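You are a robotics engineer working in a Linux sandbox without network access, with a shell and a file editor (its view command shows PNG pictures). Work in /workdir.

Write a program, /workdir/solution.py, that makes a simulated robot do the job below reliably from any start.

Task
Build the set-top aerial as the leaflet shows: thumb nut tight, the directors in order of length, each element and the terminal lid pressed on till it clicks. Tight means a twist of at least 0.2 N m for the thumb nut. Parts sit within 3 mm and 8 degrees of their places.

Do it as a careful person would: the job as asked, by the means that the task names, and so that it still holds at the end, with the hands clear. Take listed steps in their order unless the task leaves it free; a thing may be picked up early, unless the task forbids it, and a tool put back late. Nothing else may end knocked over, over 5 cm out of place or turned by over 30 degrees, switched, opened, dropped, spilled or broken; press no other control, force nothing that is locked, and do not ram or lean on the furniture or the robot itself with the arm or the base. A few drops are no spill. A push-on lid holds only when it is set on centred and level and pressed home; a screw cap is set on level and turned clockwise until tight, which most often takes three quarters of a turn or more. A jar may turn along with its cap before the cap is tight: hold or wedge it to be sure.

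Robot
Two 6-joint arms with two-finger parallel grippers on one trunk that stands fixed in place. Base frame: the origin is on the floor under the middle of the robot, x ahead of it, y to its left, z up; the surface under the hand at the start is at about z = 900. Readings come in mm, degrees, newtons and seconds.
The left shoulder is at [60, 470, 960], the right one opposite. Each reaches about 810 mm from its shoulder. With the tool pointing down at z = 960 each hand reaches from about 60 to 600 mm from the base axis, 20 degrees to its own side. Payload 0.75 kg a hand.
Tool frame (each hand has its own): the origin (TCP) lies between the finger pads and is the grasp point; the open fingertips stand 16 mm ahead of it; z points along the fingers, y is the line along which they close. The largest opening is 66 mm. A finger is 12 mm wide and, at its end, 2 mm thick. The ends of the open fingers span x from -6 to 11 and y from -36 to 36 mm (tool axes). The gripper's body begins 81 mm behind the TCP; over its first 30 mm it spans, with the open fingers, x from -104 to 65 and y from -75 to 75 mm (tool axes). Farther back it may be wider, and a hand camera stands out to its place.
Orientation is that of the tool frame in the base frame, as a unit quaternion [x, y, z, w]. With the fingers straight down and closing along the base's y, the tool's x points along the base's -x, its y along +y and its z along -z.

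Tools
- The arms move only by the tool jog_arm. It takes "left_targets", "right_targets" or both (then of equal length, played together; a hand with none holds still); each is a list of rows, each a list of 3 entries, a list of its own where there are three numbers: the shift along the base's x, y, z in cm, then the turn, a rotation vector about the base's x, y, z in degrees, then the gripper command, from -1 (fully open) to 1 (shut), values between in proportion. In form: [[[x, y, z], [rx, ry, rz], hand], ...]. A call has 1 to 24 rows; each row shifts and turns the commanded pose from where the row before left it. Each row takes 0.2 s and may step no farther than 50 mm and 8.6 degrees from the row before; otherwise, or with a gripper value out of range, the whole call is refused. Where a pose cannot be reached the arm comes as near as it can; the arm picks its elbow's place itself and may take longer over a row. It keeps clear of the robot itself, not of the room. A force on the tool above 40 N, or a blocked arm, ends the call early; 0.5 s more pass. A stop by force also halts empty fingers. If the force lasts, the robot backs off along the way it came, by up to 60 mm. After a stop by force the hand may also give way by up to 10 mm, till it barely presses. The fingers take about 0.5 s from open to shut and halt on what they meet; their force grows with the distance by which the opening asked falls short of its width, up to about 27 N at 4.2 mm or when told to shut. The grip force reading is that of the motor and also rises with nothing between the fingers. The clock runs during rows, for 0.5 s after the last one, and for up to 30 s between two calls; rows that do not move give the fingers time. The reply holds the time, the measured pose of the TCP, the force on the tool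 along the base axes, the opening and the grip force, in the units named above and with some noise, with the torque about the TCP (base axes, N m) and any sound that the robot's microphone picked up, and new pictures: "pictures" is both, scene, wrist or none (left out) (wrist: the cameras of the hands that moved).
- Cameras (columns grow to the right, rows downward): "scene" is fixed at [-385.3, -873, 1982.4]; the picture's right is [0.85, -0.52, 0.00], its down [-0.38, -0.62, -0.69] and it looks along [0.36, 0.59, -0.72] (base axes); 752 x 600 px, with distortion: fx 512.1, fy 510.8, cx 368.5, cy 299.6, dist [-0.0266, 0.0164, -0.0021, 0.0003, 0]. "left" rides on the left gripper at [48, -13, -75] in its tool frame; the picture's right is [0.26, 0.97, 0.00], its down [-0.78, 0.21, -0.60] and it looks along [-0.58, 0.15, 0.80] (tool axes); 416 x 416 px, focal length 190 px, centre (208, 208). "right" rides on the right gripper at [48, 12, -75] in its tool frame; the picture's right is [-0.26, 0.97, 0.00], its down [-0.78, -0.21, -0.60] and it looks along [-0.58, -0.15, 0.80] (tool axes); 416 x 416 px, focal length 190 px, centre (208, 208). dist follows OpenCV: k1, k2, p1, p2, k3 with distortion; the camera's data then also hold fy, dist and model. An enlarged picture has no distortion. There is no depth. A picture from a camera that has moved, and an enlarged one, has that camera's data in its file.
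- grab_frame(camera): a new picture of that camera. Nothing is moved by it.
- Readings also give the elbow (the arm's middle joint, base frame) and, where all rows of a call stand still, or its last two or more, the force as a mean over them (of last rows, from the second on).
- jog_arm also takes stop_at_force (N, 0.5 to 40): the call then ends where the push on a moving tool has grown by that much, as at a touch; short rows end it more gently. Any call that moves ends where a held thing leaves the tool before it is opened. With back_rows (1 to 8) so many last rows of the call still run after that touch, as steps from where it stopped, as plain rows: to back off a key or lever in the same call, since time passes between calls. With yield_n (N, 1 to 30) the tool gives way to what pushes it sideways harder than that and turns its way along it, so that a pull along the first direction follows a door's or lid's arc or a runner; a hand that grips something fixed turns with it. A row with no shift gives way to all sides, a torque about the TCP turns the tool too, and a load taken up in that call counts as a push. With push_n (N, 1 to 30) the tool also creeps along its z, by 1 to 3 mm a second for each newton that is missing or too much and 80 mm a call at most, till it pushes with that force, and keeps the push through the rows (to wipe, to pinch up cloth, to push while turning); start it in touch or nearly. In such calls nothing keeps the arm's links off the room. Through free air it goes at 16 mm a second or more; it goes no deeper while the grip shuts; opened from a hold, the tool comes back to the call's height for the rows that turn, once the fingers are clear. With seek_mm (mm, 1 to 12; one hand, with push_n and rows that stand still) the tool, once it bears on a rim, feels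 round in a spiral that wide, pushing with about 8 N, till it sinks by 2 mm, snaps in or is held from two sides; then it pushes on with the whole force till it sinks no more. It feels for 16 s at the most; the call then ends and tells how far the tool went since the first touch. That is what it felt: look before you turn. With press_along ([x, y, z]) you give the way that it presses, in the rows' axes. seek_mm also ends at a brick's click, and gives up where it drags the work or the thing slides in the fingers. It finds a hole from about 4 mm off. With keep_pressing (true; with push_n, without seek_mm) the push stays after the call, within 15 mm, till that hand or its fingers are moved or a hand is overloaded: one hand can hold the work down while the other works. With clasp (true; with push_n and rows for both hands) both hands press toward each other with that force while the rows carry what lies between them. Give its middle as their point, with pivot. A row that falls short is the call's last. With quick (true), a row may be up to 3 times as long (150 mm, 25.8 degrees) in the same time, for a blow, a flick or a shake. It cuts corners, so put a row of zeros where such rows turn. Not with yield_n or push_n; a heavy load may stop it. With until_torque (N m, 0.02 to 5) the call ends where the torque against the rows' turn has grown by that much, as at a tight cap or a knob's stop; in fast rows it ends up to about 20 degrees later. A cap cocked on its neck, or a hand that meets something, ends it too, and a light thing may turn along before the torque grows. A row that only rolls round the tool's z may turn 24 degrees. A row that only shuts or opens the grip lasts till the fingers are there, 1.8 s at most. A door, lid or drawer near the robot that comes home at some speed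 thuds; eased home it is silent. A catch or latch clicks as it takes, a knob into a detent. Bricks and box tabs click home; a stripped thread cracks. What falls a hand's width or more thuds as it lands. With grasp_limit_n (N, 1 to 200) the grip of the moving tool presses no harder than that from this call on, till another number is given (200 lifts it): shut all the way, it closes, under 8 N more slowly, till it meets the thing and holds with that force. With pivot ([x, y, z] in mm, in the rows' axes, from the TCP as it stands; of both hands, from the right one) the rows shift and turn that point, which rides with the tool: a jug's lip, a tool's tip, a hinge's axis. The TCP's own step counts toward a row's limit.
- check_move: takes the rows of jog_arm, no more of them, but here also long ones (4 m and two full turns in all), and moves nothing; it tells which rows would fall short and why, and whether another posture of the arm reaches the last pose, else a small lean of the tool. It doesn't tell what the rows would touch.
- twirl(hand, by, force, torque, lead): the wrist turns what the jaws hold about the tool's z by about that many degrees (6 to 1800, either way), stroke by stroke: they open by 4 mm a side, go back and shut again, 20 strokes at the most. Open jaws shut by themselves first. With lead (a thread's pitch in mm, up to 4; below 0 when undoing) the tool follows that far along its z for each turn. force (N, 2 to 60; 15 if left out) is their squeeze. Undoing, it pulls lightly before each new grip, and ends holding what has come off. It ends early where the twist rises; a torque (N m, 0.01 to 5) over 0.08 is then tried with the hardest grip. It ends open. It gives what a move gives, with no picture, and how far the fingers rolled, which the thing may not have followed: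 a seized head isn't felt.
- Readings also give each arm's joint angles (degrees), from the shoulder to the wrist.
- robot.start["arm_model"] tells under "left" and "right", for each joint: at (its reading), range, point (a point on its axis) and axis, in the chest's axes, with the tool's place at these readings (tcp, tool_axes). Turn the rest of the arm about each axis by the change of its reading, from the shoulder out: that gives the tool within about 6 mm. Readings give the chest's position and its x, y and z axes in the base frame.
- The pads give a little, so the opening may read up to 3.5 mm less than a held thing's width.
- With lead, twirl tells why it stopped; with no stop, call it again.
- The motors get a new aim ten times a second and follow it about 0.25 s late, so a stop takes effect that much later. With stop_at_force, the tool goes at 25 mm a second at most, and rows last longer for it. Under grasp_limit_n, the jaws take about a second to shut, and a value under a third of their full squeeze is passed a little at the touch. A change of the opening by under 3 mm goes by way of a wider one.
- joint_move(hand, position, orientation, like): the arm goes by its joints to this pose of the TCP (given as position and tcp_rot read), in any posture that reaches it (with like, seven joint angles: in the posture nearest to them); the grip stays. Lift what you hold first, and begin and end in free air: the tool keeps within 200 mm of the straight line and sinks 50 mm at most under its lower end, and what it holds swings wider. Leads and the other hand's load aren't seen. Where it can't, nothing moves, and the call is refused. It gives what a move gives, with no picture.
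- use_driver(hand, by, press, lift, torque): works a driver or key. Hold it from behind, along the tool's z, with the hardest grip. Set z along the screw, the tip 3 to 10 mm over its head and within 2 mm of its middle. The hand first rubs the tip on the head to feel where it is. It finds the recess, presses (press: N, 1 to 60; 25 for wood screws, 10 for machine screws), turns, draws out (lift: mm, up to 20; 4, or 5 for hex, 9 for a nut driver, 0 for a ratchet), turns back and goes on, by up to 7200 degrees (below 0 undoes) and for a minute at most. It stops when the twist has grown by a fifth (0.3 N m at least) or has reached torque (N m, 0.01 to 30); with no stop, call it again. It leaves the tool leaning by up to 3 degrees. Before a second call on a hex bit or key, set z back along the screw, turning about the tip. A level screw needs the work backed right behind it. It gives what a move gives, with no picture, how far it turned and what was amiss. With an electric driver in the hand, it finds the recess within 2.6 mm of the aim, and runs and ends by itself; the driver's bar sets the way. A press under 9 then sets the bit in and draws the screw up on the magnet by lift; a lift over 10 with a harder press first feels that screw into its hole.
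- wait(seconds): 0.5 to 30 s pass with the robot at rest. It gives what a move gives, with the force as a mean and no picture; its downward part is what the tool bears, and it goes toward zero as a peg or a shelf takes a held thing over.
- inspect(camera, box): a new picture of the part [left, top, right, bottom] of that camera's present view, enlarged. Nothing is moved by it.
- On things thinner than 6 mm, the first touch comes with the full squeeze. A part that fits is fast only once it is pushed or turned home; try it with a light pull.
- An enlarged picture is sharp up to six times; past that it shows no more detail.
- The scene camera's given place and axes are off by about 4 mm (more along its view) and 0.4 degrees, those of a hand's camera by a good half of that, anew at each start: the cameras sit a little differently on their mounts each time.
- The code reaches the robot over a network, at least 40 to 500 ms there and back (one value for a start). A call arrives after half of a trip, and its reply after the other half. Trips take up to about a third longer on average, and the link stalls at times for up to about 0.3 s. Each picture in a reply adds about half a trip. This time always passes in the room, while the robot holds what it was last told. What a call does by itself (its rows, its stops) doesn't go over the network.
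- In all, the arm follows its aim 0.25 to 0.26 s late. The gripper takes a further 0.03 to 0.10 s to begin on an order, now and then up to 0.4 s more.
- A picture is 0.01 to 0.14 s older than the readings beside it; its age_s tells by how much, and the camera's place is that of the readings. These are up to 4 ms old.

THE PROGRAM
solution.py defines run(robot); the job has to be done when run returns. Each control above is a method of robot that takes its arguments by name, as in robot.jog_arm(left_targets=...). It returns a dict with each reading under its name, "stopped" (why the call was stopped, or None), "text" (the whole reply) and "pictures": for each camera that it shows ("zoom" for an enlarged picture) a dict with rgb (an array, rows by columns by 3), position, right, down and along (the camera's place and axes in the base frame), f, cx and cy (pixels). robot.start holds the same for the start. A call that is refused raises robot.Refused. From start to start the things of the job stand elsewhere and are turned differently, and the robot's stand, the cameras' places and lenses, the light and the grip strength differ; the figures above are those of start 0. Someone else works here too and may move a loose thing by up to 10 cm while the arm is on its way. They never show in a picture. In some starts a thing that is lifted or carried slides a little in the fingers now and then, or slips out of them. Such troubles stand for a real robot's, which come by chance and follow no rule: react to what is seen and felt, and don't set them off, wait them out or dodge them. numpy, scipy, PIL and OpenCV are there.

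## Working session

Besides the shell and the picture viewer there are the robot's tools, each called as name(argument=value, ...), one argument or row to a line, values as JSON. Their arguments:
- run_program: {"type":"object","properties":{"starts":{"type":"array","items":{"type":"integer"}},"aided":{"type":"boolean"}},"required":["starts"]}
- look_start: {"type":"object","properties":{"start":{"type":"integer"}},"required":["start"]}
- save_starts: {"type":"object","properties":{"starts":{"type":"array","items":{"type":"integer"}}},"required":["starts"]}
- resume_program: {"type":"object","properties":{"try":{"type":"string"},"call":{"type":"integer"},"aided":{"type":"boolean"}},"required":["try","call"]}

Start 0 reads:
time: 0.0
left_position: [276.6, 84.8, 1113.5]
left_tcp_rot: [0.002, 1.0, 0.008, -0.004]
left_contact_force: [0.0, -0.2, -0.5]
left_moment: [-0.03, -0.02, 0.0]
left_width: 65.9
left_gripper_force: 0.1
left_joint angles: [60.7, 20.4, 0.0, 51.6, 0.0, 109.0, 60.4]
left_elbow: [136.3, 333.0, 1221.9]
right_position: [296.4, -192.6, 1114.8]
right_tcp_rot: [-0.001, 1.0, -0.006, -0.005]
right_contact_force: [-0.2, -0.1, -0.2]
right_moment: [0.03, 0.01, -0.02]
right_width: 66.1
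right_gripper_force: 0.0
right_joint angles: [49.5, 2.6, 0.0, 76.4, 0.0, 101.9, 49.4]
right_elbow: [107.7, -415.4, 1255.5]
chest position: [-0.0, -0.0, 960.0]
chest axes: [[1.0, 0.0, 0.0], [0.0, 1.0, 0.0], [0.0, 0.0, 1.0]]
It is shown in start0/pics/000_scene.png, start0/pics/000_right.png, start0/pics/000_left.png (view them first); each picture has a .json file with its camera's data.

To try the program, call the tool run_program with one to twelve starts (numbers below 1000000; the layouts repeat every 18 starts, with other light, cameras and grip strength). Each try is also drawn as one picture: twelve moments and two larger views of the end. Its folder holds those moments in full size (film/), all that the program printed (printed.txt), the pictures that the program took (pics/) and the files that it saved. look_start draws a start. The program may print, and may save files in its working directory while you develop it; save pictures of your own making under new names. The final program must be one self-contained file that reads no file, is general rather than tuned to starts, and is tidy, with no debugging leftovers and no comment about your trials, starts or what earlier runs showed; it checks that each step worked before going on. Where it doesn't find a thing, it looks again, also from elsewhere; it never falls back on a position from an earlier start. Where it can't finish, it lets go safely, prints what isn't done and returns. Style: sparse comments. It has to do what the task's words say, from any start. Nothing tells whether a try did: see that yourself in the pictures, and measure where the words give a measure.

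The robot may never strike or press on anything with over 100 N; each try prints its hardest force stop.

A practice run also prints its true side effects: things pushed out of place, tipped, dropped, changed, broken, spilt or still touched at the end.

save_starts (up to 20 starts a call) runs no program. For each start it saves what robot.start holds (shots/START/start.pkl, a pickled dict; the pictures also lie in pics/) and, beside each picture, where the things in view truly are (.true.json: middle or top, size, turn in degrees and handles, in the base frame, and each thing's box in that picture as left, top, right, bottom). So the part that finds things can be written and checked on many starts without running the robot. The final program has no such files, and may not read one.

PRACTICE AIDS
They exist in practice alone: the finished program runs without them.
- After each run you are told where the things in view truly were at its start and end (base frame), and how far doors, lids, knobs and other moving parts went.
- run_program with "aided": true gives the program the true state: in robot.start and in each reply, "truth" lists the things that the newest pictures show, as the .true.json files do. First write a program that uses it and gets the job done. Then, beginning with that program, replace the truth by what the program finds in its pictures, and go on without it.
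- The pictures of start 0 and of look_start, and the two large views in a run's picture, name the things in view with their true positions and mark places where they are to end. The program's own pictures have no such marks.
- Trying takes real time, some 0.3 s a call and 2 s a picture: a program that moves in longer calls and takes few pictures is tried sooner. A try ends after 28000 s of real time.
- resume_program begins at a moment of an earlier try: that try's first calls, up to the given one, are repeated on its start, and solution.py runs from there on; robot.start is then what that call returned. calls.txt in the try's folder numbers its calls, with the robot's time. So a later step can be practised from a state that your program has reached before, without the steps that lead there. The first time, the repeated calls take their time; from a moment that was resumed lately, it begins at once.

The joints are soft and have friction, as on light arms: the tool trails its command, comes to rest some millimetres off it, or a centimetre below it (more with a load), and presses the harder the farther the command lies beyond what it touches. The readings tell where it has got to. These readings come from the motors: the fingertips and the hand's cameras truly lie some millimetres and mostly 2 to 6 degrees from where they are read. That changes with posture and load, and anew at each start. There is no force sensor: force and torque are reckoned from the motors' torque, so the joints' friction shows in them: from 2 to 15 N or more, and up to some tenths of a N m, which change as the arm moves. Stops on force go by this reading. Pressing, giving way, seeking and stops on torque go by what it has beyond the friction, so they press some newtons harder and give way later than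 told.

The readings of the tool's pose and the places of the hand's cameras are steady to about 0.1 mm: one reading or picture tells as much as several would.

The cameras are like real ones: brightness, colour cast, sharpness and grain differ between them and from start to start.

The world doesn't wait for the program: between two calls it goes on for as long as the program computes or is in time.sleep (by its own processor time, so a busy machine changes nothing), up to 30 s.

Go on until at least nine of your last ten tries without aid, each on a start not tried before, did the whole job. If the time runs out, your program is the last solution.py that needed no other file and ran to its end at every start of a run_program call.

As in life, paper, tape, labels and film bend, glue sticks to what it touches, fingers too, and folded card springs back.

```bash
cd /workdir; ls -laR . | head -50; cat start0/pics/*.json; nproc; free -g
```

```text
.:
total 16
drwxr-xr-x  4 agent agent 4096 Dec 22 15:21 .
drwxr-xr-x 22 root  root  4096 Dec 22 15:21 ..
drwxr-xr-x  2 agent agent 4096 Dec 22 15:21 pics
drwxr-xr-x  3 agent agent 4096 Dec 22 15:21 start0

./pics:
total 8
drwxr-xr-x 2 agent agent 4096 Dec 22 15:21 .
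drwxr-xr-x 4 agent agent 4096 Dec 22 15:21 ..

./start0:
total 12
drwxr-xr-x 3 agent agent 4096 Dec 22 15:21 .
drwxr-xr-x 4 agent agent 4096 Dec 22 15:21 ..
drwxr-xr-x 2 agent agent 4096 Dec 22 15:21 pics

./start0/pics:
total 1132
drwxr-xr-x 2 agent agent   4096 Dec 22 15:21 .
drwxr-xr-x 3 agent agent   4096 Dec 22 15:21 ..
-rw-r--r-- 1 agent agent    195 Jan  1  1970 000_left.json
-rw-r--r-- 1 agent agent 248733 Jan  1  1970 000_left.png
-rw-r--r-- 1 agent agent    199 Jan  1  1970 000_right.json
-rw-r--r-- 1 agent agent 235848 Jan  1  1970 000_right.png
-rw-r--r-- 1 agent agent    276 Jan  1  1970 000_scene.json
-rw-r--r-- 1 agent agent 647641 Jan  1  1970 000_scene.png
{"position": [229.0, 70.8, 1188.5], "right": [-0.2532, 0.9673, 0.0161], "down": [0.7811, 0.1946, 0.5934], "along": [0.5709, 0.1628, -0.8047], "f": 189.8, "cx": 208.0, "cy": 208.0, "age_s": 0.126}{"position": [249.4, -179.8, 1189.2], "right": [0.2531, 0.9674, -0.0146], "down": [0.7815, -0.1955, 0.5926], "along": [0.5703, -0.1614, -0.8054], "f": 189.8, "cx": 208.0, "cy": 208.0, "age_s": 0.121}{"position": [-385.3, -873.0, 1982.4], "right": [0.852, -0.5235, 0.0], "down": [-0.3788, -0.6165, -0.6903], "along": [0.3614, 0.5881, -0.7235], "f": 512.1, "cx": 368.5, "cy": 299.6, "fy": 510.8, "dist": [-0.0266, 0.0164, -0.0021, 0.0003, 0], "model": "radial", "age_s": 0.127}2
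               total        used        free      shared  buff/cache   available
Mem:               3           0           3           0           0           3
Swap:              0           0           0
```

View /workdir/start0/pics/000_scene.png

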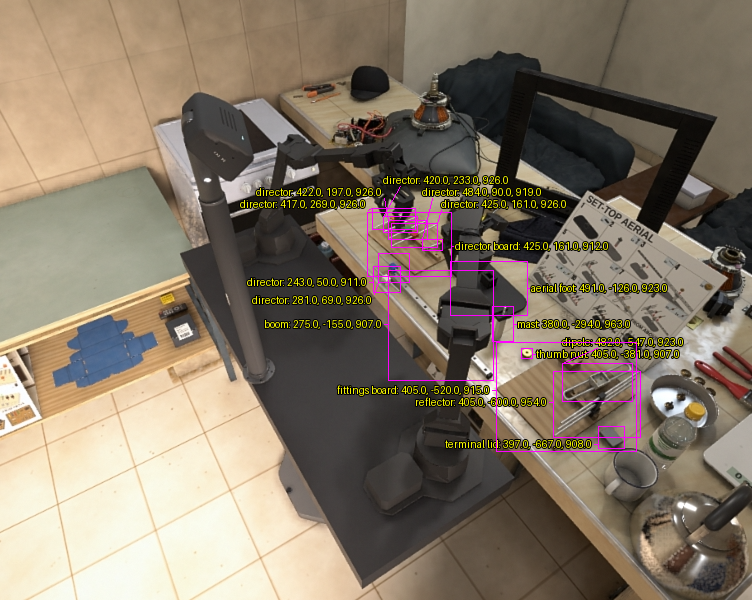

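View /workdir/start0/pics/000_right.png

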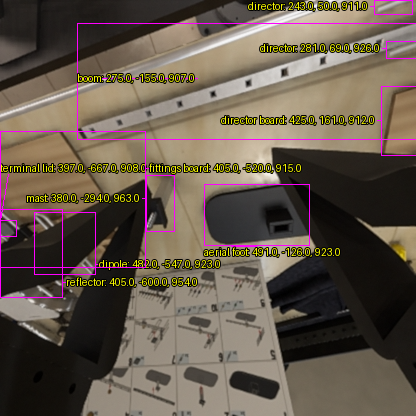

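View /workdir/start0/pics/000_left.png

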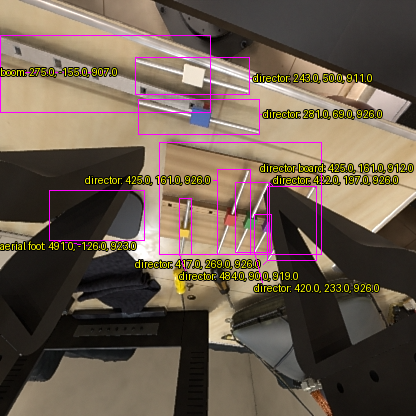

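save_starts(
  starts=[0,1,2,3,4,5,6,7,8,9,10,11,12,13,14,15,16,17],
)

```text
shots/0: start.pkl, pics/000_scene.true.json, pics/000_right.true.json, pics/000_left.true.json
shots/1: start.pkl, pics/000_scene.true.json, pics/000_right.true.json, pics/000_left.true.json
shots/2: start.pkl, pics/000_scene.true.json, pics/000_right.true.json, pics/000_left.true.json
shots/3: start.pkl, pics/000_scene.true.json, pics/000_right.true.json, pics/000_left.true.json
shots/4: start.pkl, pics/000_scene.true.json, pics/000_right.true.json, pics/000_left.true.json
shots/5: start.pkl, pics/000_scene.true.json, pics/000_right.true.json, pics/000_left.true.json
shots/6: start.pkl, pics/000_scene.true.json, pics/000_right.true.json, pics/000_left.true.json
shots/7: start.pkl, pics/000_scene.true.json, pics/000_right.true.json, pics/000_left.true.json
shots/8: start.pkl, pics/000_scene.true.json, pics/000_right.true.json, pics/000_left.true.json
shots/9: start.pkl, pics/000_scene.true.json, pics/000_right.true.json, pics/000_left.true.json
shots/10: start.pkl, pics/000_scene.true.json, pics/000_right.true.json, pics/000_left.true.json
shots/11: start.pkl, pics/000_scene.true.json, pics/000_right.true.json, pics/000_left.true.json
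shots/12: start.pkl, pics/000_scene.true.json, pics/000_right.true.json, pics/000_left.true.json
shots/13: start.pkl, pics/000_scene.true.json, pics/000_right.true.json, pics/000_left.true.json
shots/14: start.pkl, pics/000_scene.true.json, pics/000_right.true.json, pics/000_left.true.json
shots/15: start.pkl, pics/000_scene.true.json, pics/000_right.true.json, pics/000_left.true.json
shots/16: start.pkl, pics/000_scene.true.json, pics/000_right.true.json, pics/000_left.true.json
shots/17: start.pkl, pics/000_scene.true.json, pics/000_right.true.json, pics/000_left.true.json
```

```bash
cd /workdir; ls shots/0/pics; cat shots/0/pics/000_scene.true.json; echo; cat shots/0/pics/000_left.true.json; python3 -c "
import pickle
d=pickle.load(open('shots/0/start.pkl','rb'))
for k,v in d.items():
    if k!='pictures': print(k,v)
for k,v in d['pictures'].items(): print(k,{a:(b if a!='rgb' else b.shape) for a,b in v.items()})
"; python3 -V; pip list 2>/dev/null; which gcc g++ cc
```

```text
000_left.json
000_left.png
000_left.true.json
000_right.json
000_right.png
000_right.true.json
000_scene.json
000_scene.png
000_scene.true.json
{"time_s": 0.0, "things": [{"name": "aerial foot", "centre": [491.0, -126.0, 923.0], "size": [260.0, 124.0, 46.0], "yaw": -93.0, "tilt": 0, "foot_top_z": [900.0, 946.0], "box": [450, 261, 527, 315]}, {"name": "mast", "centre": [380.0, -294.0, 963.0], "size": [40.0, 24.0, 126.0], "yaw": 172.0, "tilt": 0, "foot_top_z": [900.0, 1026.0], "box": [492, 306, 513, 341]}, {"name": "boom", "centre": [275.0, -155.0, 907.0], "size": [464.0, 15.0, 15.0], "yaw": -90.0, "tilt": 0, "foot_top_z": [900.0, 915.0], "box": [388, 270, 493, 380]}, {"name": "thumb nut", "centre": [405.0, -381.0, 907.0], "size": [26.0, 26.0, 15.0], "yaw": 74.0, "tilt": 0, "foot_top_z": [900.0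, 915.0], "box": [521, 348, 532, 358]}, {"name": "reflector", "centre": [405.0, -600.0, 954.0], "size": [18.0, 260.0, 79.0], "yaw": -90.0, "tilt": 0, "foot_top_z": [915.0, 994.0], "box": [553, 371, 640, 437]}, {"name": "dipole", "centre": [482.0, -547.0, 923.0], "size": [32.0, 230.0, 31.0], "yaw": -95.0, "tilt": 10, "foot_top_z": [899.0, 948.0], "box": [562, 363, 632, 401]}, {"name": "director", "centre": [425.0, 161.0, 926.0], "size": [18.0, 188.0, 23.0], "yaw": -86.0, "tilt": 0, "foot_top_z": [915.0, 938.0], "box": [391, 223, 437, 247]}, {"name": "director", "centre": [417.0, 269.0, 926.0], "size": [18.0, 179.0, 23.0], "yaw": -86.0, "tilt": 0, "foot_top_z": [915.0, 938.0], "box": [372, 208, 415, 229]}, {"name": "director", "centre": [484.0, 90.0, 919.0], "size": [18.0, 170.0, 23.0], "yaw": -85.0, "tilt": 10, "foot_top_z": [893.0, 946.0], "box": [422, 239, 442, 250]}, {"name": "director", "centre": [422.0, 197.0, 926.0], "size": [18.0, 161.0, 23.0], "yaw": -86.0, "tilt": 0, "foot_top_z": [915.0, 938.0], "box": [388, 220, 427, 239]}, {"name": "director", "centre": [281.0, 69.0, 926.0], "size": [18.0, 152.0, 23.0], "yaw": 3.0, "tilt": 0, "foot_top_z": [915.0, 938.0], "box": [378, 253, 409, 282]}, {"name": "director", "centre": [420.0, 233.0, 926.0], "size": [18.0, 143.0, 23.0], "yaw": -86.0, "tilt": 0, "foot_top_z": [915.0, 938.0], "box": [383, 216, 417, 232]}, {"name": "director", "centre": [243.0, 50.0, 911.0], "size": [18.0, 134.0, 23.0], "yaw": -177.0, "tilt": 0, "foot_top_z": [900.0, 923.0], "box": [373, 266, 400, 292]}, {"name": "terminal lid", "centre": [397.0, -667.0, 908.0], "size": [34.0, 44.0, 16.0], "yaw": 173.0, "tilt": 0, "foot_top_z": [900.0, 916.0], "box": [598, 426, 624, 448]}, {"name": "director board", "centre": [425.0, 161.0, 912.0], "size": [250.0, 200.0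, 24.0], "yaw": -86.0, "tilt": 0, "foot_top_z": [900.0, 924.0], "box": [367, 212, 451, 276]}, {"name": "fittings board", "centre": [405.0, -520.0, 915.0], "size": [200.0, 280.0, 30.0], "yaw": -90.0, "tilt": 0, "foot_top_z": [900.0, 930.0], "box": [496, 342, 636, 451]}]}
{"time_s": 0.0, "things": [{"name": "aerial foot", "centre": [491.0, -126.0, 923.0], "size": [260.0, 124.0, 46.0], "yaw": -93.0, "tilt": 0, "foot_top_z": [900.0, 946.0], "box": [49, 190, 144, 240]}, {"name": "mast", "centre": [380.0, -294.0, 963.0], "size": [40.0, 24.0, 126.0], "yaw": 172.0, "tilt": 0, "foot_top_z": [900.0, 1026.0]}, {"name": "boom", "centre": [275.0, -155.0, 907.0], "size": [464.0, 15.0, 15.0], "yaw": -90.0, "tilt": 0, "foot_top_z": [900.0, 915.0], "box": [0, 35, 210, 112]}, {"name": "thumb nut", "centre": [405.0, -381.0, 907.0], "size": [26.0, 26.0, 15.0], "yaw": 74.0, "tilt": 0, "foot_top_z": [900.0, 915.0]}, {"name": "reflector", "centre": [405.0, -600.0, 954.0], "size": [18.0, 260.0, 79.0], "yaw": -90.0, "tilt": 0, "foot_top_z": [915.0, 994.0]}, {"name": "dipole", "centre": [482.0, -547.0, 923.0], "size": [32.0, 230.0, 31.0], "yaw": -95.0, "tilt": 10, "foot_top_z": [899.0, 948.0]}, {"name": "director", "centre": [425.0, 161.0, 926.0], "size": [18.0, 188.0, 23.0], "yaw": -86.0, "tilt": 0, "foot_top_z": [915.0, 938.0], "box": [217, 169, 250, 254]}, {"name": "director", "centre": [417.0, 269.0, 926.0], "size": [18.0, 179.0, 23.0], "yaw": -86.0, "tilt": 0, "foot_top_z": [915.0, 938.0], "box": [267, 186, 316, 260]}, {"name": "director", "centre": [484.0, 90.0, 919.0], "size": [18.0, 170.0, 23.0], "yaw": -85.0, "tilt": 10, "foot_top_z": [893.0, 946.0], "box": [179, 198, 191, 254]}, {"name": "director", "centre": [422.0, 197.0, 926.0], "size": [18.0, 161.0, 23.0], "yaw": -86.0, "tilt": 0, "foot_top_z":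 [915.0, 938.0], "box": [235, 182, 269, 252]}, {"name": "director", "centre": [281.0, 69.0, 926.0], "size": [18.0, 152.0, 23.0], "yaw": 3.0, "tilt": 0, "foot_top_z": [915.0, 938.0], "box": [138, 99, 259, 134]}, {"name": "director", "centre": [420.0, 233.0, 926.0], "size": [18.0, 143.0, 23.0], "yaw": -86.0, "tilt": 0, "foot_top_z": [915.0, 938.0], "box": [254, 214, 271, 252]}, {"name": "director", "centre": [243.0, 50.0, 911.0], "size": [18.0, 134.0, 23.0], "yaw": -177.0, "tilt": 0, "foot_top_z": [900.0, 923.0], "box": [135, 57, 249, 94]}, {"name": "terminal lid", "centre": [397.0, -667.0, 908.0], "size": [34.0, 44.0, 16.0], "yaw": 173.0, "tilt": 0, "foot_top_z": [900.0, 916.0]}, {"name": "director board", "centre": [425.0, 161.0, 912.0], "size": [250.0, 200.0, 24.0], "yaw": -86.0, "tilt": 0, "foot_top_z": [900.0, 924.0], "box": [159, 142, 321, 254]}, {"name": "fittings board", "centre": [405.0, -520.0, 915.0], "size": [200.0, 280.0, 30.0], "yaw": -90.0, "tilt": 0, "foot_top_z": [900.0, 930.0]}]}stopped None
text time: 0.0
left_position: [276.6, 84.8, 1113.5]
left_tcp_rot: [0.002, 1.0, 0.008, -0.004]
left_contact_force: [0.0, -0.2, -0.5]
left_moment: [-0.03, -0.02, 0.0]
left_width: 65.9
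left_gripper_force: 0.1
left_joint angles: [60.7, 20.4, 0.0, 51.6, 0.0, 109.0, 60.4]
left_elbow: [136.3, 333.0, 1221.9]
right_position: [296.4, -192.6, 1114.8]
right_tcp_rot: [-0.001, 1.0, -0.006, -0.005]
right_contact_force: [-0.2, -0.1, -0.2]
right_moment: [0.03, 0.01, -0.02]
right_width: 66.1
right_gripper_force: 0.0
right_joint angles: [49.5, 2.6, 0.0, 76.4, 0.0, 101.9, 49.4]
right_elbow: [107.7, -415.4, 1255.5]
chest position: [-0.0, -0.0, 960.0]
chest axes: [[1.0, 0.0, 0.0], [0.0, 1.0, 0.0], [0.0, 0.0, 1.0]]
time 0.0
left_position [276.6, 84.8, 1113.5]
left_tcp_rot [0.002, 1.0, 0.008, -0.004]
left_contact_force [0.0, -0.2, -0.5]
left_moment [-0.03, -0.02, 0.0]
left_width 65.9
left_gripper_force 0.1
left_joint angles [60.7, 20.4, 0.0, 51.6, 0.0, 109.0, 60.4]
left_elbow [136.3, 333.0, 1221.9]
right_position [296.4, -192.6, 1114.8]
right_tcp_rot [-0.001, 1.0, -0.006, -0.005]
right_contact_force [-0.2, -0.1, -0.2]
right_moment [0.03, 0.01, -0.02]
right_width 66.1
right_gripper_force 0.0
right_joint angles [49.5, 2.6, 0.0, 76.4, 0.0, 101.9, 49.4]
right_elbow [107.7, -415.4, 1255.5]
chest position [-0.0, -0.0, 960.0]
chest axes [[1.0, 0.0, 0.0], [0.0, 1.0, 0.0], [0.0, 0.0, 1.0]]
arm_model {'left': {'at': [60.67, 20.36, 0.0, 51.64, -0.02, 109.03, 60.45], 'range': [[-175.0, 175.0], [-104.0, 70.0], [0.0, 0.0], [2.0, 178.0], [-175.0, 175.0], [-105.0, 126.0], [-175.0, 175.0]], 'point': [[60.0, 470.0, -48.1], [60.0, 470.0, 0.0], [60.0, 470.0, 0.0], [138.5, 330.3, 260.5], [231.7, 164.5, 322.3], [278.3, 81.6, 353.2], [277.4, 83.2, 248.5]], 'axis': [[0.0, 0.0, -1.0], [0.8718, 0.4899, 0.0], [0.0, 0.0, 0.0], [0.8718, 0.4899, 0.0], [-0.4659, 0.8292, -0.3089], [0.8717, 0.49, 0.0003], [0.0086, -0.0159, 0.9998]], 'slides': [False, False, False, False, False, False, False], 'tcp': [276.6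, 84.7, 153.5], 'tool_axes': [[-1.0, 0.0029, 0.0079], [0.003, 0.9999, 0.0159], [-0.0078, 0.0159, -0.9998]]}, 'right': {'at': [49.55, 2.56, 0.0, 76.38, -0.02, 101.9, 49.35], 'range': [[-175.0, 175.0], [-104.0, 70.0], [0.0, 0.0], [2.0, 178.0], [-175.0, 175.0], [-105.0, 126.0], [-175.0, 175.0]], 'point': [[60.0, -470.0, -48.0], [60.0, -470.0, 0.0], [60.0, -470.0, 0.0], [107.3, -414.5, 297.0], [234.7, -265.1, 335.4], [298.3, -190.5, 354.6], [297.3, -191.7, 249.8]], 'axis': [[0.0, 0.0, 1.0], [-0.761, 0.6488, 0.0], [0.0, 0.0, 0.0], [-0.761, 0.6488, 0.0], [0.6367, 0.7468, 0.1918], [-0.7609, 0.6488, -0.0003], [-0.0094, -0.0114, -0.9999]], 'slides': [False, False, False, False, False, False, False], 'tcp': [296.5, -192.7, 154.8], 'tool_axes': [[-1.0, -0.0026, 0.0086], [-0.0027, 0.9999, -0.0114], [-0.0086, -0.0114, -0.9999]]}}
scene {'position': array([-385.3, -873. , 1982.4]), 'right': array([ 0.852 , -0.5235,  0.    ]), 'down': array([-0.3788, -0.6165, -0.6903]), 'along': array([ 0.3614,  0.5881, -0.7235]), 'f': 512.1, 'cx': 368.5, 'cy': 299.6, 'fy': 510.8, 'dist': array([-0.0266,  0.0164, -0.0021,  0.0003,  0.    ]), 'model': 'radial', 'age_s': 0.127, 'rgb': (600, 752, 3)}
right {'position': array([ 249.4, -179.8, 1189.2]), 'right': array([ 0.2531,  0.9674, -0.0146]), 'down': array([ 0.7815, -0.1955,  0.5926]), 'along': array([ 0.5703, -0.1614, -0.8054]), 'f': 189.8, 'cx': 208.0, 'cy': 208.0, 'age_s': 0.121, 'rgb': (416, 416, 3)}
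left {'position': array([ 229. ,   70.8, 1188.5]), 'right': array([-0.2532,  0.9673,  0.0161]), 'down': array([0.7811, 0.1946, 0.5934]), 'along': array([ 0.5709,  0.1628, -0.8047]), 'f': 189.8, 'cx': 208.0, 'cy': 208.0, 'age_s': 0.126, 'rgb': (416, 416, 3)}
Python 3.13.15which: no gcc in (/usr/local/sbin:/usr/local/bin:/usr/sbin:/usr/bin:/sbin:/bin)
which: no g++ in (/usr/local/sbin:/usr/local/bin:/usr/sbin:/usr/bin:/sbin:/bin)
which: no cc in (/usr/local/sbin:/usr/local/bin:/usr/sbin:/usr/bin:/sbin:/bin)
```

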